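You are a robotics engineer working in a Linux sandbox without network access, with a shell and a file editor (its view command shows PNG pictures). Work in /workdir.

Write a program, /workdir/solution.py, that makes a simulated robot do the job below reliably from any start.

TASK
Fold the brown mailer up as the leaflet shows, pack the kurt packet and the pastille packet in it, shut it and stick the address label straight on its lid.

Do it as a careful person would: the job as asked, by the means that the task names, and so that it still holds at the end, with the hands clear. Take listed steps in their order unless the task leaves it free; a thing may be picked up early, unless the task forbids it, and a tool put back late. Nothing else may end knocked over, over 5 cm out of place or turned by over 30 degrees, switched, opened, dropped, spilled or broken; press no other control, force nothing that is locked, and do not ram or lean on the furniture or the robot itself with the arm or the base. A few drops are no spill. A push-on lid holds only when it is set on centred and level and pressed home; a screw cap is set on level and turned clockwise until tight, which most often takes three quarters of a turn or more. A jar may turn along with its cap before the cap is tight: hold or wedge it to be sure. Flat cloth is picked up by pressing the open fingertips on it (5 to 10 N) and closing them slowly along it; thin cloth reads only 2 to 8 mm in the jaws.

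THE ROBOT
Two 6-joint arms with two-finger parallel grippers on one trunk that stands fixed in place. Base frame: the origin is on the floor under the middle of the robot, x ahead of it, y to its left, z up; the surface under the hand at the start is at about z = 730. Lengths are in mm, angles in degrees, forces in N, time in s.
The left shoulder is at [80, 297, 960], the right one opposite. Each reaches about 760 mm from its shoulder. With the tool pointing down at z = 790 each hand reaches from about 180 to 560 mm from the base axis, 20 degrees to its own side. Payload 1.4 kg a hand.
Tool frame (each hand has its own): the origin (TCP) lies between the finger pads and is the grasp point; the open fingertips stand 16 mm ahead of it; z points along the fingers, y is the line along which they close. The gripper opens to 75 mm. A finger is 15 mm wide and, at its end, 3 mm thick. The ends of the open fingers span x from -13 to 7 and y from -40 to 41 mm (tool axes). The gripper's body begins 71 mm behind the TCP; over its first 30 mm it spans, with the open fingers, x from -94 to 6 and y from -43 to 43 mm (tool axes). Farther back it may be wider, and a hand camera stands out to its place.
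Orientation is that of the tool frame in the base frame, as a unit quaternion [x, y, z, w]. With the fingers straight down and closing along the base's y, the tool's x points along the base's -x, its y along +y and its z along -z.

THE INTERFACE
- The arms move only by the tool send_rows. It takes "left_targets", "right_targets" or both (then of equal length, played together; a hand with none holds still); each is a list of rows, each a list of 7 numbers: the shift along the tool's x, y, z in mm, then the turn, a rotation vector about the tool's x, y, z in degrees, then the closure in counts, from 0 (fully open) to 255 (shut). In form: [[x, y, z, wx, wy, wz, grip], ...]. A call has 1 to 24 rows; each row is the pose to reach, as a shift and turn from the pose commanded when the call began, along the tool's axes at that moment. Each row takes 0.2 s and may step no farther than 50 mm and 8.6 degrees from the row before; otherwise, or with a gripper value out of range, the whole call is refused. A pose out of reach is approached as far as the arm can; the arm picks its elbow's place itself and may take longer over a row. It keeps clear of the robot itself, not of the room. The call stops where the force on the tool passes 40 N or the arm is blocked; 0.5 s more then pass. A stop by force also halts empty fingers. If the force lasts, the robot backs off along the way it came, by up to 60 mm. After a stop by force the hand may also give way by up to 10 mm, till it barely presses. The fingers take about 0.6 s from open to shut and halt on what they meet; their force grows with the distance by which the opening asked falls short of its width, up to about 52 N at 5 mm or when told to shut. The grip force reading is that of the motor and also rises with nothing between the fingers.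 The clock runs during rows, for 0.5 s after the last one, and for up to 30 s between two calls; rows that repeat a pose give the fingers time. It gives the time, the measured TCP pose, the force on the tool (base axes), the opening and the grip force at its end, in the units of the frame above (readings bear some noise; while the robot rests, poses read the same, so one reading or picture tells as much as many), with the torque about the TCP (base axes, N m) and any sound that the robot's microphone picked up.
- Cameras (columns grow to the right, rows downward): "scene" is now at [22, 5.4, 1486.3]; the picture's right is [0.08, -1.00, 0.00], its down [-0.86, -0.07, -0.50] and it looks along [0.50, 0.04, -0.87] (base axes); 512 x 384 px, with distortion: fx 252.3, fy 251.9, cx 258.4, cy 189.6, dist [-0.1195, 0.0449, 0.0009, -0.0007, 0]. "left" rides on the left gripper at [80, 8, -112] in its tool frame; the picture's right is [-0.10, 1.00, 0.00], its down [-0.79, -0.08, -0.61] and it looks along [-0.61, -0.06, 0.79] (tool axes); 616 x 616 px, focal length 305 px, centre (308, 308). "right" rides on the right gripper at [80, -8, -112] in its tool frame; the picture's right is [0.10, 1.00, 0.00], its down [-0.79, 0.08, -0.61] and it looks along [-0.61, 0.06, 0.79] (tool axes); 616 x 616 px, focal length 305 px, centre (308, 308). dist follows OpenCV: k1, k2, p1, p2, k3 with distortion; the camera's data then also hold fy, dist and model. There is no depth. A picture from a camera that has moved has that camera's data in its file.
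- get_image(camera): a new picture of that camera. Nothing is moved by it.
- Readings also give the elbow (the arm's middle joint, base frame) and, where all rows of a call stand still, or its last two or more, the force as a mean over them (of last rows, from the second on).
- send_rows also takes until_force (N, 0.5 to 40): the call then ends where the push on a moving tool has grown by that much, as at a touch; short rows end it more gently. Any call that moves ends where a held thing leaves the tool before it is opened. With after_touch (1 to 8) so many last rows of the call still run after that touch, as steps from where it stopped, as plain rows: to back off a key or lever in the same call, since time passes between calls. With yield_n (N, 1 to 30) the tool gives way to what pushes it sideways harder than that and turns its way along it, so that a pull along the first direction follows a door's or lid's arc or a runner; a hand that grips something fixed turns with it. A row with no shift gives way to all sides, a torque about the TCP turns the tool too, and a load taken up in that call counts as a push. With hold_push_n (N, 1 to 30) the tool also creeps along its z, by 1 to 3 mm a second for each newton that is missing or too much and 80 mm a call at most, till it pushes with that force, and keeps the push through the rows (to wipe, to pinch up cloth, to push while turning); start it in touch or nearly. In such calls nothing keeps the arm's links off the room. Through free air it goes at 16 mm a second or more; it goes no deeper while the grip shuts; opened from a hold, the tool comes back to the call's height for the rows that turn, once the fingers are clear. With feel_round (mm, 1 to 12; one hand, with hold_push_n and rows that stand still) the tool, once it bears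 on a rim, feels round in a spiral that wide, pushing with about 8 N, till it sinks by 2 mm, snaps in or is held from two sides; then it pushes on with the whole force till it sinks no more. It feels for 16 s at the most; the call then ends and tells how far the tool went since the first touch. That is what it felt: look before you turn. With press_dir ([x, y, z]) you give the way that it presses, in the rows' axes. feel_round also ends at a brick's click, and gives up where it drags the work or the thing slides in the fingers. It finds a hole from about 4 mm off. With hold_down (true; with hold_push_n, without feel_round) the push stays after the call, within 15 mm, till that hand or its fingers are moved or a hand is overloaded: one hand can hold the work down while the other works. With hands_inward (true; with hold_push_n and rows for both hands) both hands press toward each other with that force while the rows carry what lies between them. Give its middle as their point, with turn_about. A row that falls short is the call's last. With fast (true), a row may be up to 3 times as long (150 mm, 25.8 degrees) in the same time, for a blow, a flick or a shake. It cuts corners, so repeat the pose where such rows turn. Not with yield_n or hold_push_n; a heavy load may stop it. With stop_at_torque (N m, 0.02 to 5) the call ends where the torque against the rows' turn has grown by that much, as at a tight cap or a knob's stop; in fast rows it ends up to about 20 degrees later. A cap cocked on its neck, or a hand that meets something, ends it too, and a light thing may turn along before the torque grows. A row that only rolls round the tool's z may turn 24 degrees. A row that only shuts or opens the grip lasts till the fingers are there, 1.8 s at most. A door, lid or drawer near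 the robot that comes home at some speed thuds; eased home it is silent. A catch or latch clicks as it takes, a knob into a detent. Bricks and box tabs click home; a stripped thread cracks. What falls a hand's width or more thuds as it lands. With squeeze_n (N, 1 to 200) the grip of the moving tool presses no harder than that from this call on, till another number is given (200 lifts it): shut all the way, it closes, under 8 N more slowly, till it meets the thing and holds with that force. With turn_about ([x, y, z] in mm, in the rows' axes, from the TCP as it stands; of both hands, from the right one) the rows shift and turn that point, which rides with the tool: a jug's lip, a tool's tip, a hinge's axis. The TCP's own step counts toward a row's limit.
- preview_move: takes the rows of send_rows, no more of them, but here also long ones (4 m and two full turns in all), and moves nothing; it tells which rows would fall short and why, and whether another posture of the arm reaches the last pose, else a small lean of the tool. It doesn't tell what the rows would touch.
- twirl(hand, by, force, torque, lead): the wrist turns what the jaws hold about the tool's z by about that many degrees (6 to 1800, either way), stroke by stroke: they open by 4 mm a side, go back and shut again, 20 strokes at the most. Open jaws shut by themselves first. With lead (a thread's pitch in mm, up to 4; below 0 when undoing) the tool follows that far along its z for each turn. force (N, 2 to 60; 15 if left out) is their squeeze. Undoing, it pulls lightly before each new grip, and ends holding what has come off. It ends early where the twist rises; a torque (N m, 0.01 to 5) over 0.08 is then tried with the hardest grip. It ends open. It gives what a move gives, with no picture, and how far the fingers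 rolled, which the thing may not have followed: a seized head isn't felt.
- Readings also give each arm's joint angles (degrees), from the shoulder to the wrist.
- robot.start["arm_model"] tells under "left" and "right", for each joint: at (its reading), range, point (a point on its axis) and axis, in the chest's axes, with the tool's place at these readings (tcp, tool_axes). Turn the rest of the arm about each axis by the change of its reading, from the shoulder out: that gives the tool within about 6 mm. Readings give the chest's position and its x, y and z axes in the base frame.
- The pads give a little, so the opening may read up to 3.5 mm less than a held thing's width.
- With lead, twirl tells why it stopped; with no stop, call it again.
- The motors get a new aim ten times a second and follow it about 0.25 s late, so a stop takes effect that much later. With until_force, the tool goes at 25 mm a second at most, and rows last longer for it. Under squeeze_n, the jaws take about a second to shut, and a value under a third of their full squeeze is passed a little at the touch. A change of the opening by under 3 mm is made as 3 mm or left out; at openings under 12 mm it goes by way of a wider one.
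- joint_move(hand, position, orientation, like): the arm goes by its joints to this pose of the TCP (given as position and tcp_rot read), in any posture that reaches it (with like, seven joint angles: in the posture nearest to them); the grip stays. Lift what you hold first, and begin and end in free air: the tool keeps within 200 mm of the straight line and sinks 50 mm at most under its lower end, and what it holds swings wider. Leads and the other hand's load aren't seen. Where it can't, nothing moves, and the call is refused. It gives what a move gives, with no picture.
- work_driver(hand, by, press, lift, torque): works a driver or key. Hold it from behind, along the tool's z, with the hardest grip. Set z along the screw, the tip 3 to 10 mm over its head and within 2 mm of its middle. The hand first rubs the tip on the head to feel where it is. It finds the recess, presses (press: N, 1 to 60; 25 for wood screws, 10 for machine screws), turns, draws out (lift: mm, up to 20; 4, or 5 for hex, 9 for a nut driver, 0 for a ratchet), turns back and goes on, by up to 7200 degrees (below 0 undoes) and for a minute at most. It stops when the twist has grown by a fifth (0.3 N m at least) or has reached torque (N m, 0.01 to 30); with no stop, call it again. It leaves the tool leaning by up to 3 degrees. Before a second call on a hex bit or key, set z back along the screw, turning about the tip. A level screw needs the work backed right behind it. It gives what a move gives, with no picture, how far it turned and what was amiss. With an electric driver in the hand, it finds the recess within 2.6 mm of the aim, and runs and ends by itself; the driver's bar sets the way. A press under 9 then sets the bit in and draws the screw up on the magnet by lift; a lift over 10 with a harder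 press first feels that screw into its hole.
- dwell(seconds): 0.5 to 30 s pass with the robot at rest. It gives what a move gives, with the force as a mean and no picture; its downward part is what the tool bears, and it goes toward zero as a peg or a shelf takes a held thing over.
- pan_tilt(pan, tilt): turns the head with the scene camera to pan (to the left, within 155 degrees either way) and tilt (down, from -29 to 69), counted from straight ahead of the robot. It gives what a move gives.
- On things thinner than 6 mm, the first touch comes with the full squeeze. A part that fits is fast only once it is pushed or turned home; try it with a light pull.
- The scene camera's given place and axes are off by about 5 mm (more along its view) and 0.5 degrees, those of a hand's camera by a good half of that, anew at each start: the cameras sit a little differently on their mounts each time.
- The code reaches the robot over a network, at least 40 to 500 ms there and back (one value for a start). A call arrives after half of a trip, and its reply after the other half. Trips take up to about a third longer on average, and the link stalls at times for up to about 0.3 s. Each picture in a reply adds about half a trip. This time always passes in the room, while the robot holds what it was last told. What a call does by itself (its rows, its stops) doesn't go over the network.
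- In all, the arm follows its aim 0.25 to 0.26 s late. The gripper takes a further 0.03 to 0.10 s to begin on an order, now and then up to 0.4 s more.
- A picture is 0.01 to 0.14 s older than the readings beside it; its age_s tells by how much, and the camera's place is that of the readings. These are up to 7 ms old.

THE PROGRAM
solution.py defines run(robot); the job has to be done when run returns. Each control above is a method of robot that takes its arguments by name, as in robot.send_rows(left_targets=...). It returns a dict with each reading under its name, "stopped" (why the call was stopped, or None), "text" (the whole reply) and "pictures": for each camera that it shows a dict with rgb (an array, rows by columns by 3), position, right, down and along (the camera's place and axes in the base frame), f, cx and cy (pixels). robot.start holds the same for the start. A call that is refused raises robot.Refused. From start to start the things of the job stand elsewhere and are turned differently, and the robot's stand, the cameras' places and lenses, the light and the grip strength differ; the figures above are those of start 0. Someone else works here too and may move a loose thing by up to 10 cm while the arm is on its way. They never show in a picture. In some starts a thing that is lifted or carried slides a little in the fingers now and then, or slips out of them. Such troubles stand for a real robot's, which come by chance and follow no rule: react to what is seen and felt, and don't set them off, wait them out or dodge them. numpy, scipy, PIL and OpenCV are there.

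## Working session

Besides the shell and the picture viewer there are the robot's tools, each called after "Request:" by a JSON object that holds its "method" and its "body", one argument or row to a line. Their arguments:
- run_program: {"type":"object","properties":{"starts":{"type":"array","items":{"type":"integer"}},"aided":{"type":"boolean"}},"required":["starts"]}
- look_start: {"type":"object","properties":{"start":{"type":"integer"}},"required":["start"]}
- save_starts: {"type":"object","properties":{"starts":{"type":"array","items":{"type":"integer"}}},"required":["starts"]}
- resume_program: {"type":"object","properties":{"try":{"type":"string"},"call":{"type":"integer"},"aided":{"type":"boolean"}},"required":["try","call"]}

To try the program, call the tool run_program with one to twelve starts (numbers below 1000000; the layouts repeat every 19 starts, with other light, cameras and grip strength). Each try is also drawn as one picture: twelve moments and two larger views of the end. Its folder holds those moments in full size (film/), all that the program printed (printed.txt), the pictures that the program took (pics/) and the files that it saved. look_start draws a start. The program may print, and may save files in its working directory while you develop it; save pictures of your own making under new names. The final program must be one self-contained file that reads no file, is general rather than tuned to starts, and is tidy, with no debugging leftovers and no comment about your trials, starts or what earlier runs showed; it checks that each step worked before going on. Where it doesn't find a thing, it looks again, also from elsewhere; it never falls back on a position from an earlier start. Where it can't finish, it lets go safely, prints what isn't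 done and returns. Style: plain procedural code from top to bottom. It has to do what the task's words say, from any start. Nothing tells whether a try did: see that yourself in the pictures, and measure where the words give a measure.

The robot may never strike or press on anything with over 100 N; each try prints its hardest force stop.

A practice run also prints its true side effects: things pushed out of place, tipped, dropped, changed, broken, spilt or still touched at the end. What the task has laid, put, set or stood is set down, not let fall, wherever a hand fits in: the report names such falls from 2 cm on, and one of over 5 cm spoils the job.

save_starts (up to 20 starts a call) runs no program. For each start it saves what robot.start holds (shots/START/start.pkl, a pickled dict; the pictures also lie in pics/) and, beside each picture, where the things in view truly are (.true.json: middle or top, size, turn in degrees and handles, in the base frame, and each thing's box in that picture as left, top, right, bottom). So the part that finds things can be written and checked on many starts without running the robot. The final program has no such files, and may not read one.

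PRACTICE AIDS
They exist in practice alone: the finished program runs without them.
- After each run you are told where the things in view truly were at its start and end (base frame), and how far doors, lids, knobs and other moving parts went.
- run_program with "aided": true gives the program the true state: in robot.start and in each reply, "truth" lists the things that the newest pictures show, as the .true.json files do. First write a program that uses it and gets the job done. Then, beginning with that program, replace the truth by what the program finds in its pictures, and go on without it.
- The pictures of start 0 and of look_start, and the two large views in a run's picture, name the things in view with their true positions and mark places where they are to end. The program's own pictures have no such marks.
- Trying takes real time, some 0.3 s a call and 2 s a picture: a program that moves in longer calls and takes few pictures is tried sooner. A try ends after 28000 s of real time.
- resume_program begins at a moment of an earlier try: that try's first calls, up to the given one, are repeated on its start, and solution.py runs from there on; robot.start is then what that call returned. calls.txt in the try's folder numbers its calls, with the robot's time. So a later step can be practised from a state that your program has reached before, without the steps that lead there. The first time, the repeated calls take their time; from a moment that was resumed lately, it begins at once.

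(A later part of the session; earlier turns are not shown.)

Request:
{"method": "run_program", "body": {
  "starts": [316,315,310,284,308,323,324,325,326,330,333,338],
  "aided": true
}}

```text
start 316: the program ran to its end; ended at 824 s after 468 calls; force stops 2, the hardest at 45 N; side effects: none; picture: runs/077_start316/film.png
truly, at the start (base frame, mm): brown mailer middle [427.0, 150.0, 731.0], turned -168.0 degrees; kurt packet middle [365.0, 518.0, 740.0], turned 108.0 degrees; brown mailer inside top [428.0, 146.0, 733.0], turned -168.0 degrees; pastille packet middle [348.0, 385.0, 739.0], turned -83.0 degrees; address label middle [418.0, -325.0, 805.0], turned -64.0 degrees; brown mailer right back ear middle [326.0, 31.0, 731.0], turned to 0.0 degrees (shut 90.0, open 0.0); brown mailer right lid wing middle [360.0, -60.0, 731.0], turned to 0.0 degrees (shut 90.0, open 0.0); brown mailer right inner wall middle [233.0, 107.0, 731.0], turned to 0.0 degrees (shut 90.0, open 0.0); brown mailer right wall top middle [266.0, 115.0, 731.0], turned to 0.0 degrees (shut 90.0, open 0.0); brown mailer right outer wall middle [300.0, 122.0, 731.0], turned to 0.0 degrees (shut 90.0, open 0.0); brown mailer front wall middle [407.0, 243.0, 731.0], turned to 0.0 degrees (shut 90.0, open 0.0); brown mailer right front ear middle [286.0, 216.0, 731.0], turned to -0.0 degrees (shut 90.0, open 0.0); brown mailer back wall middle [448.0, 56.0, 731.0], turned to -0.0 degrees (shut 90.0, open 0.0); brown mailer lid middle [467.0, -36.0, 731.0], turned to -0.0 degrees (shut 90.0, open 0.0); brown mailer left front ear middle [528.0, 268.0, 731.0], turned to -0.0 degrees (shut 90.0, open 0.0); brown mailer tuck flap middle [487.0, -124.0, 731.0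], turned to -0.0 degrees (shut 90.0, open 0.0)
truly, at the end (base frame, mm): address label middle [456.0, 36.0, 794.0], turned -90.0 degrees; label feeder middle [448.0, -311.0, 767.0], turned -64.0 degrees
truly, parts that move: brown mailer right back ear turns from 90 (shut) to 0 (open) degrees: 0 at the start, 0 to 99.3 on the way, 89.6 at the end; brown mailer right lid wing turns from 90 (shut) to 0 (open) degrees: 0 at the start, 0 to 95.3 on the way, 89 at the end; brown mailer right inner wall turns from 90 (shut) to 0 (open) degrees: 0 at the start, -0.1 to 109.2 on the way, 87.5 at the end; brown mailer right wall top turns from 90 (shut) to 0 (open) degrees: 0 at the start, -0.1 to 99.5 on the way, 91.9 at the end; brown mailer right outer wall turns from 90 (shut) to 0 (open) degrees: 0 at the start, -0.2 to 90.4 on the way, 89.6 at the end; brown mailer front wall turns from 90 (shut) to 0 (open) degrees: 0 at the start, 0 to 93.3 on the way, 89.3 at the end; brown mailer right front ear turns from 90 (shut) to 0 (open) degrees: -0 at the start, -1.3 to 90 on the way, 89.6 at the end; brown mailer back wall turns from 90 (shut) to 0 (open) degrees: -0 at the start, -0.1 to 91.2 on the way, 91 at the end

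start 315: the program ran to its end; ended at 776 s after 407 calls; force stops 1, the hardest at 40 N; side effects: none; picture: runs/077_start315/film.png
truly, at the start (base frame, mm): brown mailer middle [418.0, -147.0, 731.0], turned -11.0 degrees; kurt packet middle [328.0, 293.0, 740.0], turned -153.0 degrees; brown mailer inside top [419.0, -143.0, 733.0], turned -11.0 degrees; pastille packet middle [469.0, 277.0, 739.0], turned 4.0 degrees; address label middle [314.0, -393.0, 805.0], turned -55.0 degrees; brown mailer left lid wing middle [345.0, 61.0, 731.0], turned to 0.0 degrees (shut 90.0, open 0.0); brown mailer tuck flap middle [470.0, 128.0, 731.0], turned to -0.0 degrees (shut 90.0, open 0.0); brown mailer lid middle [454.0, 40.0, 731.0], turned to -0.0 degrees (shut 90.0, open 0.0); brown mailer left outer wall middle [291.0, -122.0, 731.0], turned to 0.0 degrees (shut 90.0, open 0.0); brown mailer left wall top middle [256.0, -116.0, 731.0], turned to 0.0 degrees (shut 90.0, open 0.0); brown mailer left front ear middle [279.0, -216.0, 731.0], turned to -0.0 degrees (shut 90.0, open 0.0); brown mailer left inner wall middle [223.0, -110.0, 731.0], turned to 0.0 degrees (shut 90.0, open 0.0); brown mailer left back ear middle [314.0, -31.0, 731.0], turned to 0.0 degrees (shut 90.0, open 0.0); brown mailer back wall middle [436.0, -53.0, 731.0], turned to -0.0 degrees (shut 90.0, open 0.0); brown mailer front wall middle [401.0, -240.0, 731.0], turned to 0.0 degrees (shut 90.0, open 0.0); brown mailer right lid wing middle [562.0, 20.0, 731.0], turned to 0.0 degrees (shut 90.0, open 0.0)
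truly, at the end (base frame, mm): address label middle [459.0, 46.0, 794.0], turned -88.0 degrees; label feeder middle [341.0, -375.0, 767.0], turned -55.0 degrees
truly, parts that move: brown mailer left lid wing turns from 90 (shut) to 0 (open) degrees: 0 at the start, -1.4 to 94.4 on the way, 89 at the end; brown mailer tuck flap turns from 90 (shut) to 0 (open) degrees: -0 at the start, -2.1 to 124.2 on the way, 88.3 at the end; brown mailer lid turns from 90 (shut) to 0 (open) degrees: -0 at the start, -1.2 to 91.3 on the way, 91.3 at the end; brown mailer left outer wall turns from 90 (shut) to 0 (open) degrees: 0 at the start, -0.6 to 90.4 on the way, 89.6 at the end; brown mailer left wall top turns from 90 (shut) to 0 (open) degrees: 0 at the start, 0 to 98.4 on the way, 90.9 at the end; brown mailer left front ear turns from 90 (shut) to 0 (open) degrees: -0 at the start, -1.2 to 90 on the way, 89.6 at the end; brown mailer left inner wall turns from 90 (shut) to 0 (open) degrees: 0 at the start, 0 to 109.7 on the way, 88.5 at the end; brown mailer left back ear turns from 90 (shut) to 0 (open) degrees: 0 at the start, 0 to 90 on the way, 89.6 at the end

start 310: the program ran to its end; ended at 696 s after 411 calls; force stops 1, the hardest at 40 N; side effects: none; picture: runs/077_start310/film.png
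truly, at the start (base frame, mm): brown mailer middle [487.0, -114.0, 731.0], turned -131.0 degrees; kurt packet middle [380.0, 340.0, 740.0], turned 95.0 degrees; brown mailer inside top [490.0, -116.0, 733.0], turned -131.0 degrees; pastille packet middle [507.0, 196.0, 739.0], turned 40.0 degrees; address label middle [553.0, -481.0, 805.0], turned -81.0 degrees; brown mailer right front ear middle [335.0, -146.0, 731.0], turned to -0.0 degrees (shut 90.0, open 0.0); brown mailer right outer wall middle [402.0, -212.0, 731.0], turned to 0.0 degrees (shut 90.0, open 0.0); brown mailer right wall top middle [380.0, -238.0, 731.0], turned to 0.0 degrees (shut 90.0, open 0.0); brown mailer right inner wall middle [357.0, -264.0, 731.0], turned to 0.0 degrees (shut 90.0, open 0.0); brown mailer front wall middle [415.0, -51.0, 731.0], turned to 0.0 degrees (shut 90.0, open 0.0); brown mailer right back ear middle [478.0, -269.0, 731.0], turned to 0.0 degrees (shut 90.0, open 0.0); brown mailer left front ear middle [497.0, 41.0, 731.0], turned to -0.0 degrees (shut 90.0, open 0.0); brown mailer back wall middle [560.0, -176.0, 731.0], turned to -0.0 degrees (shut 90.0, open 0.0); brown mailer right lid wing middle [559.0, -322.0, 731.0], turned to 0.0 degrees (shut 90.0, open 0.0); brown mailer left outer wall middle [572.0, -15.0, 731.0], turned to 0.0 degrees (shut 90.0, open 0.0); brown mailer lid middle [631.0, -238.0, 731.0], turned to -0.0 degrees (shut 90.0, open 0.0)
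truly, at the end (base frame, mm): address label middle [464.0, 40.0, 794.0], turned -91.0 degrees
truly, parts that move: brown mailer right front ear turns from 90 (shut) to 0 (open) degrees: -0 at the start, -1.2 to 90 on the way, 89.6 at the end; brown mailer right outer wall turns from 90 (shut) to 0 (open) degrees: 0 at the start, -0.1 to 90.4 on the way, 89.6 at the end; brown mailer right wall top turns from 90 (shut) to 0 (open) degrees: 0 at the start, -0.2 to 99.6 on the way, 92.9 at the end; brown mailer right inner wall turns from 90 (shut) to 0 (open) degrees: 0 at the start, -0.1 to 109.7 on the way, 86.5 at the end; brown mailer front wall turns from 90 (shut) to 0 (open) degrees: 0 at the start, 0 to 92.8 on the way, 89.3 at the end; brown mailer right back ear turns from 90 (shut) to 0 (open) degrees: 0 at the start, 0 to 91.3 on the way, 89.6 at the end; brown mailer left front ear turns from 90 (shut) to 0 (open) degrees: -0 at the start, -1.2 to 90 on the way, 89.6 at the end; brown mailer back wall turns from 90 (shut) to 0 (open) degrees: -0 at the start, -0 to 92.1 on the way, 90.9 at the end

start 284: the program ran to its end; ended at 975 s after 485 calls; force stops 2, the hardest at 40 N; side effects: none; picture: runs/077_start284/film.png
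truly, at the start (base frame, mm): brown mailer middle [443.0, 67.0, 731.0], turned -123.0 degrees; kurt packet middle [291.0, 396.0, 740.0], turned -94.0 degrees; brown mailer inside top [446.0, 65.0, 733.0], turned -123.0 degrees; pastille packet middle [337.0, 253.0, 739.0], turned 94.0 degrees; address label middle [480.0, -373.0, 805.0], turned -71.0 degrees; brown mailer right inner wall middle [333.0, -99.0, 731.0], turned to 0.0 degrees (shut 90.0, open 0.0); brown mailer right wall top middle [352.0, -71.0, 731.0], turned to 0.0 degrees (shut 90.0, open 0.0); brown mailer right outer wall middle [371.0, -42.0, 731.0], turned to 0.0 degrees (shut 90.0, open 0.0); brown mailer right front ear middle [296.0, 15.0, 731.0], turned to -0.0 degrees (shut 90.0, open 0.0); brown mailer right back ear middle [453.0, -88.0, 731.0], turned to 0.0 degrees (shut 90.0, open 0.0); brown mailer front wall middle [363.0, 119.0, 731.0], turned to 0.0 degrees (shut 90.0, open 0.0); brown mailer right lid wing middle [541.0, -130.0, 731.0], turned to 0.0 degrees (shut 90.0, open 0.0); brown mailer back wall middle [522.0, 14.0, 731.0], turned to -0.0 degrees (shut 90.0, open 0.0); brown mailer left front ear middle [432.0, 222.0, 731.0], turned to -0.0 degrees (shut 90.0, open 0.0); brown mailer lid middle [601.0, -37.0, 731.0], turned to -0.0 degrees (shut 90.0, open 0.0); brown mailer left outer wall middle [514.0, 175.0, 731.0], turned to 0.0 degrees (shut 90.0, open 0.0)
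truly, at the end (base frame, mm): address label middle [454.0, 32.0, 794.0], turned -95.0 degrees; label feeder middle [511.0, -362.0, 767.0], turned -71.0 degrees
truly, parts that move: brown mailer right inner wall turns from 90 (shut) to 0 (open) degrees: 0 at the start, 0 to 107 on the way, 88.2 at the end; brown mailer right wall top turns from 90 (shut) to 0 (open) degrees: 0 at the start, -0.1 to 99.6 on the way, 91.1 at the end; brown mailer right outer wall turns from 90 (shut) to 0 (open) degrees: 0 at the start, -0.1 to 90.4 on the way, 89.6 at the end; brown mailer right front ear turns from 90 (shut) to 0 (open) degrees: -0 at the start, -0.4 to 90 on the way, 89.6 at the end; brown mailer right back ear turns from 90 (shut) to 0 (open) degrees: 0 at the start, 0 to 103 on the way, 89.6 at the end; brown mailer front wall turns from 90 (shut) to 0 (open) degrees: 0 at the start, 0 to 92.2 on the way, 89.3 at the end; brown mailer right lid wing turns from 90 (shut) to 0 (open) degrees: 0 at the start, -1.4 to 99.2 on the way, 89 at the end; brown mailer back wall turns from 90 (shut) to 0 (open) degrees: -0 at the start, -0 to 92.1 on the way, 90.9 at the end

start 308: the program ran to its end; ended at 781 s after 406 calls; force stops 0; side effects: none; picture: runs/077_start308/film.png
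truly, at the start (base frame, mm): brown mailer middle [339.0, 93.0, 731.0], turned -81.0 degrees; kurt packet middle [417.0, 338.0, 740.0], turned -174.0 degrees; brown mailer inside top [343.0, 93.0, 733.0], turned -81.0 degrees; pastille packet middle [569.0, 345.0, 739.0], turned -27.0 degrees; address label middle [384.0, -403.0, 805.0], turned -77.0 degrees; brown mailer right front ear middle [265.0, -44.0, 731.0], turned to -0.0 degrees (shut 90.0, open 0.0); brown mailer front wall middle [245.0, 78.0, 731.0], turned to 0.0 degrees (shut 90.0, open 0.0); brown mailer right outer wall middle [359.0, -36.0, 731.0], turned to 0.0 degrees (shut 90.0, open 0.0); brown mailer left wall top middle [313.0, 255.0, 731.0], turned to 0.0 degrees (shut 90.0, open 0.0); brown mailer left outer wall middle [319.0, 221.0, 731.0], turned to 0.0 degrees (shut 90.0, open 0.0); brown mailer right wall top middle [365.0, -70.0, 731.0], turned to 0.0 degrees (shut 90.0, open 0.0); brown mailer left inner wall middle [308.0, 289.0, 731.0], turned to 0.0 degrees (shut 90.0, open 0.0); brown mailer right inner wall middle [370.0, -104.0, 731.0], turned to 0.0 degrees (shut 90.0, open 0.0); brown mailer left front ear middle [227.0, 200.0, 731.0], turned to -0.0 degrees (shut 90.0, open 0.0); brown mailer left back ear middle [413.0, 229.0, 731.0], turned to 0.0 degrees (shut 90.0, open 0.0); brown mailer right back ear middle [451.0, -15.0, 731.0], turned to 0.0 degrees (shut 90.0, open 0.0)
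truly, at the end (base frame, mm): address label middle [460.0, 40.0, 794.0], turned -91.0 degrees; label feeder middle [416.0, -395.0, 767.0], turned -77.0 degrees
truly, parts that move: brown mailer right front ear turns from 90 (shut) to 0 (open) degrees: -0 at the start, -1 to 90 on the way, 89.6 at the end; brown mailer front wall turns from 90 (shut) to 0 (open) degrees: 0 at the start, 0 to 94 on the way, 89.3 at the end; brown mailer right outer wall turns from 90 (shut) to 0 (open) degrees: 0 at the start, -0.3 to 90.4 on the way, 89.6 at the end; brown mailer left wall top turns from 90 (shut) to 0 (open) degrees: 0 at the start, 0 to 90.4 on the way, 87.9 at the end; brown mailer left outer wall turns from 90 (shut) to 0 (open) degrees: 0 at the start, -0.7 to 90.8 on the way, 89.6 at the end; brown mailer right wall top turns from 90 (shut) to 0 (open) degrees: 0 at the start, 0 to 99.5 on the way, 93.5 at the end; brown mailer left inner wall turns from 90 (shut) to 0 (open) degrees: 0 at the start, 0 to 118.6 on the way, 91.4 at the end; brown mailer right inner wall turns from 90 (shut) to 0 (open) degrees: 0 at the start, 0 to 109.2 on the way, 85.8 at the end

start 323: the program ran to its end; ended at 685 s after 420 calls; force stops 2, the hardest at 40 N; side effects: none; picture: runs/077_start323/film.png
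truly, at the start (base frame, mm): brown mailer middle [418.0, 52.0, 731.0], turned -132.0 degrees; kurt packet middle [549.0, 519.0, 740.0], turned 119.0 degrees; brown mailer inside top [421.0, 49.0, 733.0], turned -132.0 degrees; pastille packet middle [305.0, 373.0, 739.0], turned 162.0 degrees; address label middle [431.0, -371.0, 805.0], turned -67.0 degrees; label feeder middle [462.0, -358.0, 767.0], turned -67.0 degrees; brown mailer left front ear middle [429.0, 207.0, 731.0], turned to -0.0 degrees (shut 90.0, open 0.0); brown mailer front wall middle [347.0, 115.0, 731.0], turned to 0.0 degrees (shut 90.0, open 0.0); brown mailer left wall top middle [527.0, 175.0, 731.0], turned to 0.0 degrees (shut 90.0, open 0.0); brown mailer left outer wall middle [504.0, 149.0, 731.0], turned to 0.0 degrees (shut 90.0, open 0.0); brown mailer left inner wall middle [550.0, 201.0, 731.0], turned to 0.0 degrees (shut 90.0, open 0.0); brown mailer right front ear middle [265.0, 22.0, 731.0], turned to -0.0 degrees (shut 90.0, open 0.0); brown mailer left back ear middle [570.0, 82.0, 731.0], turned to 0.0 degrees (shut 90.0, open 0.0); brown mailer right lid wing middle [487.0, -157.0, 731.0], turned to 0.0 degrees (shut 90.0, open 0.0); brown mailer back wall middle [490.0, -11.0, 731.0], turned to -0.0 degrees (shut 90.0, open 0.0); brown mailer right back ear middle [406.0, -103.0, 731.0], turned to 0.0 degrees (shut 90.0, open 0.0)
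truly, at the end (base frame, mm): address label middle [459.0, 43.0, 794.0], turned -89.0 degrees; label feeder middle [462.0, -358.0, 767.0], turned -67.0 degrees
truly, parts that move: brown mailer left front ear turns from 90 (shut) to 0 (open) degrees: -0 at the start, -1.3 to 90 on the way, 89.6 at the end; brown mailer front wall turns from 90 (shut) to 0 (open) degrees: 0 at the start, 0 to 93.9 on the way, 89.3 at the end; brown mailer left wall top turns from 90 (shut) to 0 (open) degrees: 0 at the start, -0.1 to 93.3 on the way, 91.1 at the end; brown mailer left outer wall turns from 90 (shut) to 0 (open) degrees: 0 at the start, -1.5 to 90.4 on the way, 89.6 at the end; brown mailer left inner wall turns from 90 (shut) to 0 (open) degrees: 0 at the start, -0.1 to 112.4 on the way, 88.2 at the end; brown mailer right front ear turns from 90 (shut) to 0 (open) degrees: -0 at the start, -1.3 to 90 on the way, 89.6 at the end; brown mailer left back ear turns from 90 (shut) to 0 (open) degrees: 0 at the start, 0 to 90 on the way, 89.6 at the end; brown mailer right lid wing turns from 90 (shut) to 0 (open) degrees: 0 at the start, -1.4 to 92.7 on the way, 89 at the end

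start 324: the program ran to its end; ended at 907 s after 425 calls; force stops 1, the hardest at 46 N; side effects: none; picture: runs/077_start324/film.png
truly, at the start (base frame, mm): brown mailer middle [367.0, 29.0, 731.0], turned -131.0 degrees; kurt packet middle [306.0, 308.0, 740.0], turned -124.0 degrees; brown mailer inside top [370.0, 26.0, 733.0], turned -131.0 degrees; pastille packet middle [486.0, 340.0, 739.0], turned -49.0 degrees; address label middle [361.0, -331.0, 805.0], turned -74.0 degrees; label feeder middle [393.0, -323.0, 767.0], turned -74.0 degrees; brown mailer left front ear middle [377.0, 184.0, 731.0], turned to -0.0 degrees (shut 90.0, open 0.0); brown mailer front wall middle [296.0, 91.0, 731.0], turned to 0.0 degrees (shut 90.0, open 0.0); brown mailer left outer wall middle [453.0, 127.0, 731.0], turned to 0.0 degrees (shut 90.0, open 0.0); brown mailer left wall top middle [476.0, 153.0, 731.0], turned to 0.0 degrees (shut 90.0, open 0.0); brown mailer left inner wall middle [498.0, 179.0, 731.0], turned to 0.0 degrees (shut 90.0, open 0.0); brown mailer left back ear middle [520.0, 60.0, 731.0], turned to 0.0 degrees (shut 90.0, open 0.0); brown mailer right front ear middle [215.0, -3.0, 731.0], turned to -0.0 degrees (shut 90.0, open 0.0); brown mailer back wall middle [440.0, -34.0, 731.0], turned to -0.0 degrees (shut 90.0, open 0.0); brown mailer right outer wall middle [282.0, -69.0, 731.0], turned to 0.0 degrees (shut 90.0, open 0.0); brown mailer right lid wing middle [439.0, -180.0, 731.0], turned to 0.0 degrees (shut 90.0, open 0.0)
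truly, at the end (base frame, mm): address label middle [456.0, 39.0, 794.0], turned -89.0 degrees; label feeder middle [392.0, -323.0, 767.0], turned -74.0 degrees
truly, parts that move: brown mailer left front ear turns from 90 (shut) to 0 (open) degrees: -0 at the start, -1 to 89.9 on the way, 89.6 at the end; brown mailer front wall turns from 90 (shut) to 0 (open) degrees: 0 at the start, 0 to 93.4 on the way, 89.3 at the end; brown mailer left outer wall turns from 90 (shut) to 0 (open) degrees: 0 at the start, -0.6 to 90.3 on the way, 89.6 at the end; brown mailer left wall top turns from 90 (shut) to 0 (open) degrees: 0 at the start, 0 to 94.4 on the way, 91.6 at the end; brown mailer left inner wall turns from 90 (shut) to 0 (open) degrees: 0 at the start, 0 to 110.3 on the way, 87.8 at the end; brown mailer left back ear turns from 90 (shut) to 0 (open) degrees: 0 at the start, 0 to 90 on the way, 89.6 at the end; brown mailer right front ear turns from 90 (shut) to 0 (open) degrees: -0 at the start, -1 to 90 on the way, 89.6 at the end; brown mailer back wall turns from 90 (shut) to 0 (open) degrees: -0 at the start, -0 to 91.7 on the way, 91 at the end

start 325: the program ran to its end; ended at 713 s after 408 calls; force stops 1, the hardest at 40 N; side effects: none; picture: runs/077_start325/film.png
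truly, at the start (base frame, mm): brown mailer middle [423.0, -63.0, 731.0], turned -121.0 degrees; kurt packet middle [258.0, 208.0, 740.0], turned -116.0 degrees; brown mailer inside top [427.0, -65.0, 733.0], turned -121.0 degrees; pastille packet middle [389.0, 219.0, 739.0], turned 174.0 degrees; address label middle [325.0, -392.0, 805.0], turned -61.0 degrees; brown mailer right wall top middle [338.0, -204.0, 731.0], turned to 0.0 degrees (shut 90.0, open 0.0); brown mailer right outer wall middle [356.0, -174.0, 731.0], turned to 0.0 degrees (shut 90.0, open 0.0); brown mailer right inner wall middle [320.0, -233.0, 731.0], turned to 0.0 degrees (shut 90.0, open 0.0); brown mailer left front ear middle [407.0, 92.0, 731.0], turned to -0.0 degrees (shut 90.0, open 0.0); brown mailer right back ear middle [440.0, -217.0, 731.0], turned to 0.0 degrees (shut 90.0, open 0.0); brown mailer right front ear middle [279.0, -120.0, 731.0], turned to -0.0 degrees (shut 90.0, open 0.0); brown mailer front wall middle [342.0, -14.0, 731.0], turned to 0.0 degrees (shut 90.0, open 0.0); label feeder middle [354.0, -376.0, 767.0], turned -61.0 degrees; brown mailer back wall middle [505.0, -112.0, 731.0], turned to -0.0 degrees (shut 90.0, open 0.0); brown mailer left outer wall middle [490.0, 48.0, 731.0], turned to 0.0 degrees (shut 90.0, open 0.0); brown mailer left wall top middle [508.0, 78.0, 731.0], turned to 0.0 degrees (shut 90.0, open 0.0)
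truly, at the end (base frame, mm): brown mailer middle [446.0, -34.0, 731.0], turned -78.0 degrees; kurt packet middle [276.0, 530.0, 740.0], turned -99.0 degrees; brown mailer inside top [450.0, -33.0, 733.0], turned -78.0 degrees; pastille packet middle [382.0, 391.0, 739.0], turned 146.0 degrees; address label middle [325.0, -392.0, 805.0], turned -61.0 degrees; brown mailer left inner wall middle [413.0, 121.0, 797.0], turned to -25.1 degrees (shut 90.0, open 0.0); brown mailer right front ear middle [413.0, -150.0, 771.0], turned to 66.4 degrees (shut 90.0, open 0.0); brown mailer left back ear middle [488.0, 79.0, 773.0], turned to 76.8 degrees (shut 90.0, open 0.0); brown mailer left outer wall middle [419.0, 89.0, 746.0], turned to 27.1 degrees (shut 90.0, open 0.0); brown mailer left lid wing middle [572.0, 106.0, 822.0], turned to -1.2 degrees (shut 90.0, open 0.0); brown mailer front wall middle [368.0, -51.0, 759.0], turned to 61.2 degrees (shut 90.0, open 0.0); brown mailer right outer wall middle [472.0, -161.0, 739.0], turned to 13.0 degrees (shut 90.0, open 0.0); brown mailer right back ear middle [529.0, -115.0, 773.0], turned to 86.2 degrees (shut 90.0, open 0.0); brown mailer right wall top middle [480.0, -194.0, 746.0], turned to 0.4 degrees (shut 90.0, open 0.0); brown mailer right inner wall middle [486.0, -226.0, 755.0], turned to 0.5 degrees (shut 90.0, open 0.0); brown mailer back wall middle [530.0, -16.0, 754.0], turned to 45.8 degrees (shut 90.0, open 0.0)
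truly, parts that move: brown mailer right wall top turns from 90 (shut) to 0 (open) degrees: 0 at the start, 0 to 1.3 on the way, 0.4 at the end; brown mailer right outer wall turns from 90 (shut) to 0 (open) degrees: 0 at the start, -0.3 to 41.1 on the way, 13 at the end; brown mailer right inner wall turns from 90 (shut) to 0 (open) degrees: 0 at the start, 0 to 1.4 on the way, 0.5 at the end; brown mailer left front ear turns from 90 (shut) to 0 (open) degrees: -0 at the start, -1.4 to 91.9 on the way, 53.1 at the end; brown mailer right back ear turns from 90 (shut) to 0 (open) degrees: 0 at the start, 0 to 102.2 on the way, 86.2 at the end; brown mailer right front ear turns from 90 (shut) to 0 (open) degrees: -0 at the start, -1.4 to 93.2 on the way, 66.4 at the end; brown mailer front wall turns from 90 (shut) to 0 (open) degrees: 0 at the start, 0 to 93.2 on the way, 61.2 at the end; brown mailer back wall turns from 90 (shut) to 0 (open) degrees: -0 at the start, -0 to 89.1 on the way, 45.8 at the end

start 326: the program ran to its end; ended at 739 s after 422 calls; force stops 2, the hardest at 40 N; side effects: none; picture: runs/077_start326/film.png
truly, at the start (base frame, mm): brown mailer middle [503.0, -78.0, 731.0], turned 48.0 degrees; kurt packet middle [394.0, 370.0, 740.0], turned 1.0 degrees; brown mailer inside top [500.0, -76.0, 733.0], turned 48.0 degrees; pastille packet middle [515.0, 479.0, 739.0], turned -69.0 degrees; address label middle [405.0, -359.0, 805.0], turned -104.0 degrees; brown mailer left back ear middle [350.0, -106.0, 731.0], turned to 0.0 degrees (shut 90.0, open 0.0); brown mailer left lid wing middle [288.0, -31.0, 731.0], turned to 0.0 degrees (shut 90.0, open 0.0); brown mailer right lid wing middle [437.0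, 132.0, 731.0], turned to 0.0 degrees (shut 90.0, open 0.0); brown mailer left wall top middle [392.0, -200.0, 731.0], turned to 0.0 degrees (shut 90.0, open 0.0); brown mailer left outer wall middle [415.0, -174.0, 731.0], turned to 0.0 degrees (shut 90.0, open 0.0); brown mailer tuck flap middle [297.0, 110.0, 731.0], turned to -0.0 degrees (shut 90.0, open 0.0); brown mailer left inner wall middle [369.0, -225.0, 731.0], turned to 0.0 degrees (shut 90.0, open 0.0); brown mailer back wall middle [433.0, -14.0, 731.0], turned to -0.0 degrees (shut 90.0, open 0.0); brown mailer lid middle [364.0, 50.0, 731.0], turned to -0.0 degrees (shut 90.0, open 0.0); brown mailer right back ear middle [517.0, 76.0, 731.0], turned to 0.0 degrees (shut 90.0, open 0.0); brown mailer left front ear middle [489.0, -233.0, 731.0], turned to -0.0 degrees (shut 90.0, open 0.0)
truly, at the end (base frame, mm): address label middle [457.0, 49.0, 794.0], turned -89.0 degrees; label feeder middle [437.0, -367.0, 767.0], turned -104.0 degrees
truly, parts that move: brown mailer left back ear turns from 90 (shut) to 0 (open) degrees: 0 at the start, 0 to 90.5 on the way, 89.6 at the end; brown mailer left lid wing turns from 90 (shut) to 0 (open) degrees: 0 at the start, -1.4 to 94.2 on the way, 88.7 at the end; brown mailer right lid wing turns from 90 (shut) to 0 (open) degrees: 0 at the start, -1.5 to 94.5 on the way, 89 at the end; brown mailer left wall top turns from 90 (shut) to 0 (open) degrees: 0 at the start, -0.1 to 95 on the way, 91.3 at the end; brown mailer left outer wall turns from 90 (shut) to 0 (open) degrees: 0 at the start, -0.3 to 90.5 on the way, 89.6 at the end; brown mailer tuck flap turns from 90 (shut) to 0 (open) degrees: -0 at the start, -2 to 100.5 on the way, 88.4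 at the end; brown mailer left inner wall turns from 90 (shut) to 0 (open) degrees: 0 at the start, 0 to 122.5 on the way, 88.3 at the end; brown mailer back wall turns from 90 (shut) to 0 (open) degrees: -0 at the start, -0 to 92.1 on the way, 90.9 at the end

start 330: the program ran to its end; ended at 730 s after 426 calls; force stops 2, the hardest at 40 N; side effects: none; picture: runs/077_start330/film.png
truly, at the start (base frame, mm): brown mailer middle [516.0, -15.0, 731.0], turned 89.0 degrees; kurt packet middle [331.0, 389.0, 740.0], turned 134.0 degrees; brown mailer inside top [512.0, -15.0, 733.0], turned 89.0 degrees; pastille packet middle [338.0, 219.0, 739.0], turned -111.0 degrees; address label middle [314.0, -317.0, 805.0], turned -108.0 degrees; label feeder middle [346.0, -328.0, 767.0], turned -108.0 degrees; brown mailer right back ear middle [425.0, 111.0, 731.0], turned to 0.0 degrees (shut 90.0, open 0.0); brown mailer right inner wall middle [520.0, 184.0, 731.0], turned to 0.0 degrees (shut 90.0, open 0.0); brown mailer right lid wing middle [328.0, 100.0, 731.0], turned to 0.0 degrees (shut 90.0, open 0.0); brown mailer right wall top middle [520.0, 150.0, 731.0], turned to 0.0 degrees (shut 90.0, open 0.0); brown mailer right outer wall middle [519.0, 115.0, 731.0], turned to 0.0 degrees (shut 90.0, open 0.0); brown mailer back wall middle [420.0, -13.0, 731.0], turned to -0.0 degrees (shut 90.0, open 0.0); brown mailer lid middle [326.0, -11.0, 731.0], turned to -0.0 degrees (shut 90.0, open 0.0); brown mailer right front ear middle [613.0, 106.0, 731.0], turned to -0.0 degrees (shut 90.0, open 0.0); brown mailer tuck flap middle [236.0, -9.0, 731.0], turned to -0.0 degrees (shut 90.0, open 0.0); leaflet middle [692.0, 404.0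, 863.0], turned -74.0 degrees
truly, at the end (base frame, mm): address label middle [467.0, 48.0, 794.0], turned -90.0 degrees; label feeder middle [346.0, -328.0, 767.0], turned -108.0 degrees
truly, parts that move: brown mailer right back ear turns from 90 (shut) to 0 (open) degrees: 0 at the start, 0 to 93.6 on the way, 89.6 at the end; brown mailer right inner wall turns from 90 (shut) to 0 (open) degrees: 0 at the start, -0.1 to 103.6 on the way, 85.4 at the end; brown mailer right lid wing turns from 90 (shut) to 0 (open) degrees: 0 at the start, -0.3 to 95.5 on the way, 89 at the end; brown mailer right wall top turns from 90 (shut) to 0 (open) degrees: 0 at the start, 0 to 99.4 on the way, 94 at the end; brown mailer right outer wall turns from 90 (shut) to 0 (open) degrees: 0 at the start, -0.1 to 90.4 on the way, 89.6 at the end; brown mailer back wall turns from 90 (shut) to 0 (open) degrees: -0 at the start, -0 to 91.2 on the way, 91 at the end; brown mailer lid turns from 90 (shut) to 0 (open) degrees: -0 at the start, -1.2 to 91.1 on the way, 91.1 at the end; brown mailer right front ear turns from 90 (shut) to 0 (open) degrees: -0 at the start, -1.1 to 90 on the way, 89.6 at the end

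start 333: the program ran to its end; ended at 709 s after 417 calls; force stops 0; side effects: none; picture: runs/077_start333/film.png
truly, at the start (base frame, mm): brown mailer middle [356.0, 103.0, 731.0], turned -91.0 degrees; kurt packet middle [402.0, 444.0, 740.0], turned -34.0 degrees; brown mailer inside top [360.0, 103.0, 733.0], turned -91.0 degrees; pastille packet middle [514.0, 293.0, 739.0], turned 78.0 degrees; address label middle [439.0, -247.0, 805.0], turned -73.0 degrees; brown mailer right front ear middle [259.0, -19.0, 731.0], turned to -0.0 degrees (shut 90.0, open 0.0); brown mailer left front ear middle [264.0, 228.0, 731.0], turned to -0.0 degrees (shut 90.0, open 0.0); brown mailer left outer wall middle [359.0, 233.0, 731.0], turned to 0.0 degrees (shut 90.0, open 0.0); brown mailer left wall top middle [359.0, 268.0, 731.0], turned to 0.0 degrees (shut 90.0, open 0.0); brown mailer left inner wall middle [360.0, 302.0, 731.0], turned to 0.0 degrees (shut 90.0, open 0.0); brown mailer right outer wall middle [353.0, -27.0, 731.0], turned to 0.0 degrees (shut 90.0, open 0.0); brown mailer right wall top middle [352.0, -62.0, 731.0], turned to 0.0 degrees (shut 90.0, open 0.0); brown mailer right inner wall middle [351.0, -96.0, 731.0], turned to 0.0 degrees (shut 90.0, open 0.0); brown mailer front wall middle [260.0, 105.0, 731.0], turned to 0.0 degrees (shut 90.0, open 0.0); brown mailer left back ear middle [453.0, 224.0, 731.0], turned to 0.0 degrees (shut 90.0, open 0.0); brown mailer right back ear middle [447.0, -23.0, 731.0], turned to 0.0 degrees (shut 90.0, open 0.0)
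truly, at the end (base frame, mm): brown mailer middle [466.0, 66.0, 731.0], turned -98.0 degrees; kurt packet middle [391.0, 505.0, 740.0], turned -64.0 degrees; brown mailer inside top [470.0, 65.0, 733.0], turned -98.0 degrees; address label middle [438.0, -247.0, 805.0], turned -73.0 degrees; brown mailer left inner wall middle [482.0, 182.0, 810.0], turned to 57.7 degrees (shut 90.0, open 0.0); brown mailer left wall top middle [485.0, 203.0, 784.0], turned to 24.0 degrees (shut 90.0, open 0.0); brown mailer right front ear middle [400.0, -33.0, 770.0], turned to 65.7 degrees (shut 90.0, open 0.0); brown mailer left front ear middle [429.0, 169.0, 771.0], turned to 85.8 degrees (shut 90.0, open 0.0); brown mailer left outer wall middle [482.0, 183.0, 756.0], turned to 51.6 degrees (shut 90.0, open 0.0); brown mailer right wall top middle [444.0, -94.0, 753.0], turned to -0.0 degrees (shut 90.0, open 0.0); brown mailer right outer wall middle [449.0, -61.0, 742.0], turned to 18.7 degrees (shut 90.0, open 0.0); brown mailer right inner wall middle [440.0, -126.0, 764.0], turned to -0.1 degrees (shut 90.0, open 0.0); brown mailer left back ear middle [544.0, 153.0, 773.0], turned to 86.3 degrees (shut 90.0, open 0.0); brown mailer right back ear middle [517.0, -40.0, 773.0], turned to 83.6 degrees (shut 90.0, open 0.0); brown mailer front wall middle [390.0, 76.0, 760.0], turned to 65.3 degrees (shut 90.0, open 0.0); brown mailer left lid wing middle [633.0, 155.0, 822.0], turned to -0.9 degrees (shut 90.0, open 0.0)
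truly, parts that move: brown mailer right front ear turns from 90 (shut) to 0 (open) degrees: -0 at the start, -1.2 to 90 on the way, 65.7 at the end; brown mailer left front ear turns from 90 (shut) to 0 (open) degrees: -0 at the start, -1.2 to 96.8 on the way, 85.8 at the end; brown mailer left outer wall turns from 90 (shut) to 0 (open) degrees: 0 at the start, -0.3 to 91.5 on the way, 51.6 at the end; brown mailer left wall top turns from 90 (shut) to 0 (open) degrees: 0 at the start, 0 to 32.4 on the way, 24 at the end; brown mailer left inner wall turns from 90 (shut) to 0 (open) degrees: 0 at the start, 0 to 110 on the way, 57.7 at the end; brown mailer right outer wall turns from 90 (shut) to 0 (open) degrees: 0 at the start, -0.1 to 41.4 on the way, 18.7 at the end; brown mailer right wall top turns from 90 (shut) to 0 (open) degrees: 0 at the start, -0.2 to 5.2 on the way, -0 at the end; brown mailer right inner wall turns from 90 (shut) to 0 (open) degrees: 0 at the start, -0.1 to 4.6 on the way, -0.1 at the end

start 338: the program ran to its end; ended at 723 s after 411 calls; force stops 0; side effects: none; picture: runs/077_start338/film.png
truly, at the start (base frame, mm): brown mailer middle [391.0, -62.0, 731.0], turned 131.0 degrees; kurt packet middle [325.0, 248.0, 740.0], turned 111.0 degrees; brown mailer inside top [388.0, -65.0, 733.0], turned 131.0 degrees; pastille packet middle [374.0, 454.0, 739.0], turned -32.0 degrees; address label middle [295.0, -416.0, 805.0], turned -111.0 degrees; brown mailer right front ear middle [380.0, 93.0, 731.0], turned to -0.0 degrees (shut 90.0, open 0.0); brown mailer right inner wall middle [260.0, 88.0, 731.0], turned to 0.0 degrees (shut 90.0, open 0.0); brown mailer right wall top middle [282.0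, 62.0, 731.0], turned to 0.0 degrees (shut 90.0, open 0.0); brown mailer right outer wall middle [305.0, 36.0, 731.0], turned to 0.0 degrees (shut 90.0, open 0.0); brown mailer back wall middle [319.0, -125.0, 731.0], turned to -0.0 degrees (shut 90.0, open 0.0); brown mailer lid middle [248.0, -187.0, 731.0], turned to -0.0 degrees (shut 90.0, open 0.0); brown mailer front wall middle [462.0, 0.0, 731.0], turned to 0.0 degrees (shut 90.0, open 0.0); brown mailer left back ear middle [401.0, -217.0, 731.0], turned to 0.0 degrees (shut 90.0, open 0.0); brown mailer right back ear middle [238.0, -31.0, 731.0], turned to 0.0 degrees (shut 90.0, open 0.0); brown mailer left lid wing middle [320.0, -271.0, 731.0], turned to 0.0 degrees (shut 90.0, open 0.0); brown mailer right lid wing middle [174.0, -104.0, 731.0], turned to 0.0 degrees (shut 90.0, open 0.0)
truly, at the end (base frame, mm): address label middle [457.0, 39.0, 794.0], turned -92.0 degrees; label feeder middle [325.0, -428.0, 767.0], turned -111.0 degrees
truly, parts that move: brown mailer right front ear turns from 90 (shut) to 0 (open) degrees: -0 at the start, -1.1 to 90.9 on the way, 89.6 at the end; brown mailer right inner wall turns from 90 (shut) to 0 (open) degrees: 0 at the start, 0 to 110.3 on the way, 86.6 at the end; brown mailer right wall top turns from 90 (shut) to 0 (open) degrees: 0 at the start, 0 to 99.6 on the way, 92.7 at the end; brown mailer right outer wall turns from 90 (shut) to 0 (open) degrees: 0 at the start, -0.4 to 90.4 on the way, 89.6 at the end; brown mailer back wall turns from 90 (shut) to 0 (open) degrees: -0 at the start, -0 to 91.2 on the way, 90.9 at the end; brown mailer lid turns from 90 (shut) to 0 (open) degrees: -0 at the start, -3.9 to 91.3 on the way, 91.3 at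 the end; brown mailer front wall turns from 90 (shut) to 0 (open) degrees: 0 at the start, 0 to 93.8 on the way, 89.3 at the end; brown mailer left back ear turns from 90 (shut) to 0 (open) degrees: 0 at the start, 0 to 90 on the way, 89.6 at the end
```

```bash
cd /workdir; for s in 316 315 310 284 308 323 324 326 330 338; do echo "== $s"; grep -v "beyond reach" runs/077_start$s/log.txt | grep -E "FAILED|GAVE|WEAK|LAB end|stopped in|lifted|eased off|  free|  off l|roll l" | sed -E "s/\(the readings.*//; s/; the commanded.*//; s/ tip .*lid/ lid/; s/ wL.*//; s/ tab x.*//; s/ \[[-0-9. ]*\]$//" | cut -c1-130 | head -14; done
```

```text
== 316
  TEXT 330.4 ['stopped in row 6 (left hand): the force on the tool passed its limit at 40 N 
  FAILED an arm met something
  FAILED {'left front ear': 86, 'left back ear': 1}
  eased off -0.05000000000000071 0.5896549080114255
     off l t408.9 o38.4 t0.7 i0.7 F68.1 B88.6
     roll l t420.1 o90.9 t9.4 i103.6 F88.0 B88.0
  FAILED the left hand missed its grip
  FAILED lock
  eased off -0.05000000000000071 2.0010502386703592
     off l t462.7 o47.4 t20.3 i53.0 F89.0 B85.3
     roll l t473.2 o90.4 t56.8 i122.6 F88.0 B82.9
  TEXT 476.2 ['stopped in row 7 (left hand): the force on the tool passed its limit at 45 N 
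  free 0.21173725 0.8675438 84 [423.2  43.8 877.8]
    LAB end t822.6 [456.0, 36.0, 794.0] -90.0 2 on box [ 5. -8. 64.] -0 lid90.0
== 315
  eased off 0.04999999999999938 2.738940171036006
     off l t397.5 o37.9 t0.7 i0.7 F68.1 B91.5
     roll l t409.4 o90.3 t70.4 i109.7 F88.0 B88.0
  TEXT 695.3 ['stopped in row 5 (right hand): the force on the tool passed its limit at 40 N 
  FAILED stage an arm met something
  free 0.18626179 0.88159174 82 [422.3  43.2 873.1]
    LAB end t773.8 [459.0, 46.0, 794.0] -88.0 2 on box [ -2. -11.  64.] 3 lid90.0
== 310
  TEXT 90.4 ['stopped in row 19 (right hand): the force on the tool passed its limit at 40 N 
  eased off -0.05000000000000071 1.1585265976154915
     off l t370.5 o40.6 t0.8 i0.9 F90.8 B91.6
     roll l t382.2 o90.3 t70.0 i110.1 F88.0 B88.0
  free 0.31805837 0.97211754 91 [421.6  46.5 879.5]
    LAB end t695.4 [464.0, 40.0, 794.0] -91.0 2 on box [ 3.  0. 64.] 0 lid90.0
== 284
  TEXT 76.5 ['stopped in row 19 (right hand): the force on the tool passed its limit at 40 N 
  TEXT 394.9 ['stopped in row 6 (right hand): the force on the tool passed its limit at 40 N 
  FAILED an arm met something
  FAILED {'left front ear': 86, 'left back ear': 1}
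  eased off -0.05000000000000071 -0.3969299740477936
     off l t485.9 o37.1 t0.5 i0.6 F66.7 B91.5
     roll l t497.8 o90.6 t26.7 i48.2 F88.0 B88.0
  FAILED the left hand missed its grip
  FAILED lock
  eased off -0.05000000000000071 -1.0281370917076629
     off l t563.3 o47.9 t20.5 i47.5 F66.7 B91.1
     roll l t574.3 o90.4 t56.0 i123.3 F88.0 B88.0
  FAILED an arm met something
  free 0.18917605 0.8491237 94 [423.9  41.6 877.3]
== 308
  eased off -0.05000000000000071 1.7805391312400616
     off l t386.3 o38.7 t0.8 i0.9 F68.4 B88.3
     roll l t398.2 o89.9 t52.6 i118.6 F88.0 B88.0
  TEXT 405.1 ['stopped in row 2 (left hand): the held thing left the tool
  free 0.3229407 1.0264215 76 [424.   45.1 878.7]
    LAB end t778.8 [460.0, 40.0, 794.0] -91.0 2 on box [ 2. -3. 64.] -0 lid90.0
== 323
  TEXT 281.5 ['stopped in row 6 (right hand): the force on the tool passed its limit at 40 N 
  FAILED an arm met something
  FAILED {'left front ear': 87, 'left back ear': 1}
  TEXT 292.6 ['stopped in row 6 (left hand): the force on the tool passed its limit at 40 N 
  FAILED an arm met something
  FAILED {'left front ear': 86, 'left back ear': 1}
  eased off -0.05000000000000071 0.7071327522394313
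     off l t365.5 o36.9 t0.5 i0.6 F68.0 B90.5
  TEXT 376.4 ['stopped in row 4 (left hand): the held thing left the tool
     roll l t378.4 o90.0 t67.9 i112.0 F88.0 B88.0
  free 0.2371834 0.8805746 92 [424.1  44.  875.3]
    LAB end t684.3 [459.0, 43.0, 794.0] -89.0 2 on box [-1. -5. 64.] 1 lid90.0
== 324
  eased off -0.05000000000000071 1.3821697503855148
     off l t461.8 o37.0 t0.4 i0.5 F67.8 B90.6
     roll l t473.9 o90.3 t69.8 i110.3 F88.0 B88.0
  TEXT 477.7 ['stopped in row 8 (left hand): the force on the tool passed its limit at 46 N 
  WEAK no bend
  free 0.23089221 0.8697292 88 [424.3  40.8 875.9]
    LAB end t904.5 [456.0, 39.0, 794.0] -89.0 2 on box [ 3. -7. 64.] 1 lid90.0
== 326
  TEXT 289.6 ['stopped in row 6 (right hand): the force on the tool passed its limit at 40 N 
  FAILED an arm met something
  FAILED {'left front ear': 87, 'left back ear': 0}
  TEXT 301.1 ['stopped in row 6 (left hand): the force on the tool passed its limit at 40 N 
  FAILED an arm met something
  FAILED {'left front ear': 85, 'left back ear': 4}
  eased off -0.05000000000000071 0.8187812680314437
     off l t378.6 o37.6 t0.7 i0.8 F68.4 B91.3
     roll l t390.5 o90.4 t55.5 i122.2 F88.0 B88.0
  TEXT 419.6 ['heard: click, click', 'stopped in row 9 (left hand): the arm was blocked
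  TEXT 422.1 ['stopped in row 7 (left hand): the arm was blocked (hand on something outside)
  free 0.17091832 0.89601725 92 [422.2  44.8 878.5]
    LAB end t738.1 [457.0, 49.0, 794.0] -89.0 2 on box [-8. -6. 64.] 1 lid90.0
== 330
  TEXT 240.4 ['stopped in row 6 (right hand): the force on the tool passed its limit at 40 N 
  FAILED an arm met something
  FAILED {'right front ear': 91, 'right back ear': 2}
  TEXT 312.9 ['stopped in row 6 (left hand): the force on the tool passed its limit at 40 N 
  FAILED an arm met something
  FAILED {'left front ear': 87, 'left back ear': 3}
  eased off 0.09999999999999942 2.7407392940915543
     off l t386.3 o39.0 t0.5 i0.6 F91.5 B91.0
     roll l t397.4 o90.2 t69.8 i110.3 F88.0 B88.0
  TEXT 515.8 ['stopped in row 5 (left hand): the held thing left the tool
  free 0.22103092 0.8878888 78 [425.   44.  879.3]
    LAB end t728.7 [467.0, 48.0, 794.0] -90.0 2 on box [-6.  4. 64.] 1 lid90.0
== 338
  eased off 0.5999999999999999 2.812165651729515
     off l t358.1 o37.0 t0.6 i0.7 F89.2 B42.8
     roll l t369.3 o90.2 t74.2 i106.1 F88.0 B88.0
  free 0.24958074 0.91638577 84 [424.8  42.3 876.5]
    LAB end t722.2 [457.0, 39.0, 794.0] -92.0 2 on box [ 0. -6. 64.] -0 lid90.0
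```

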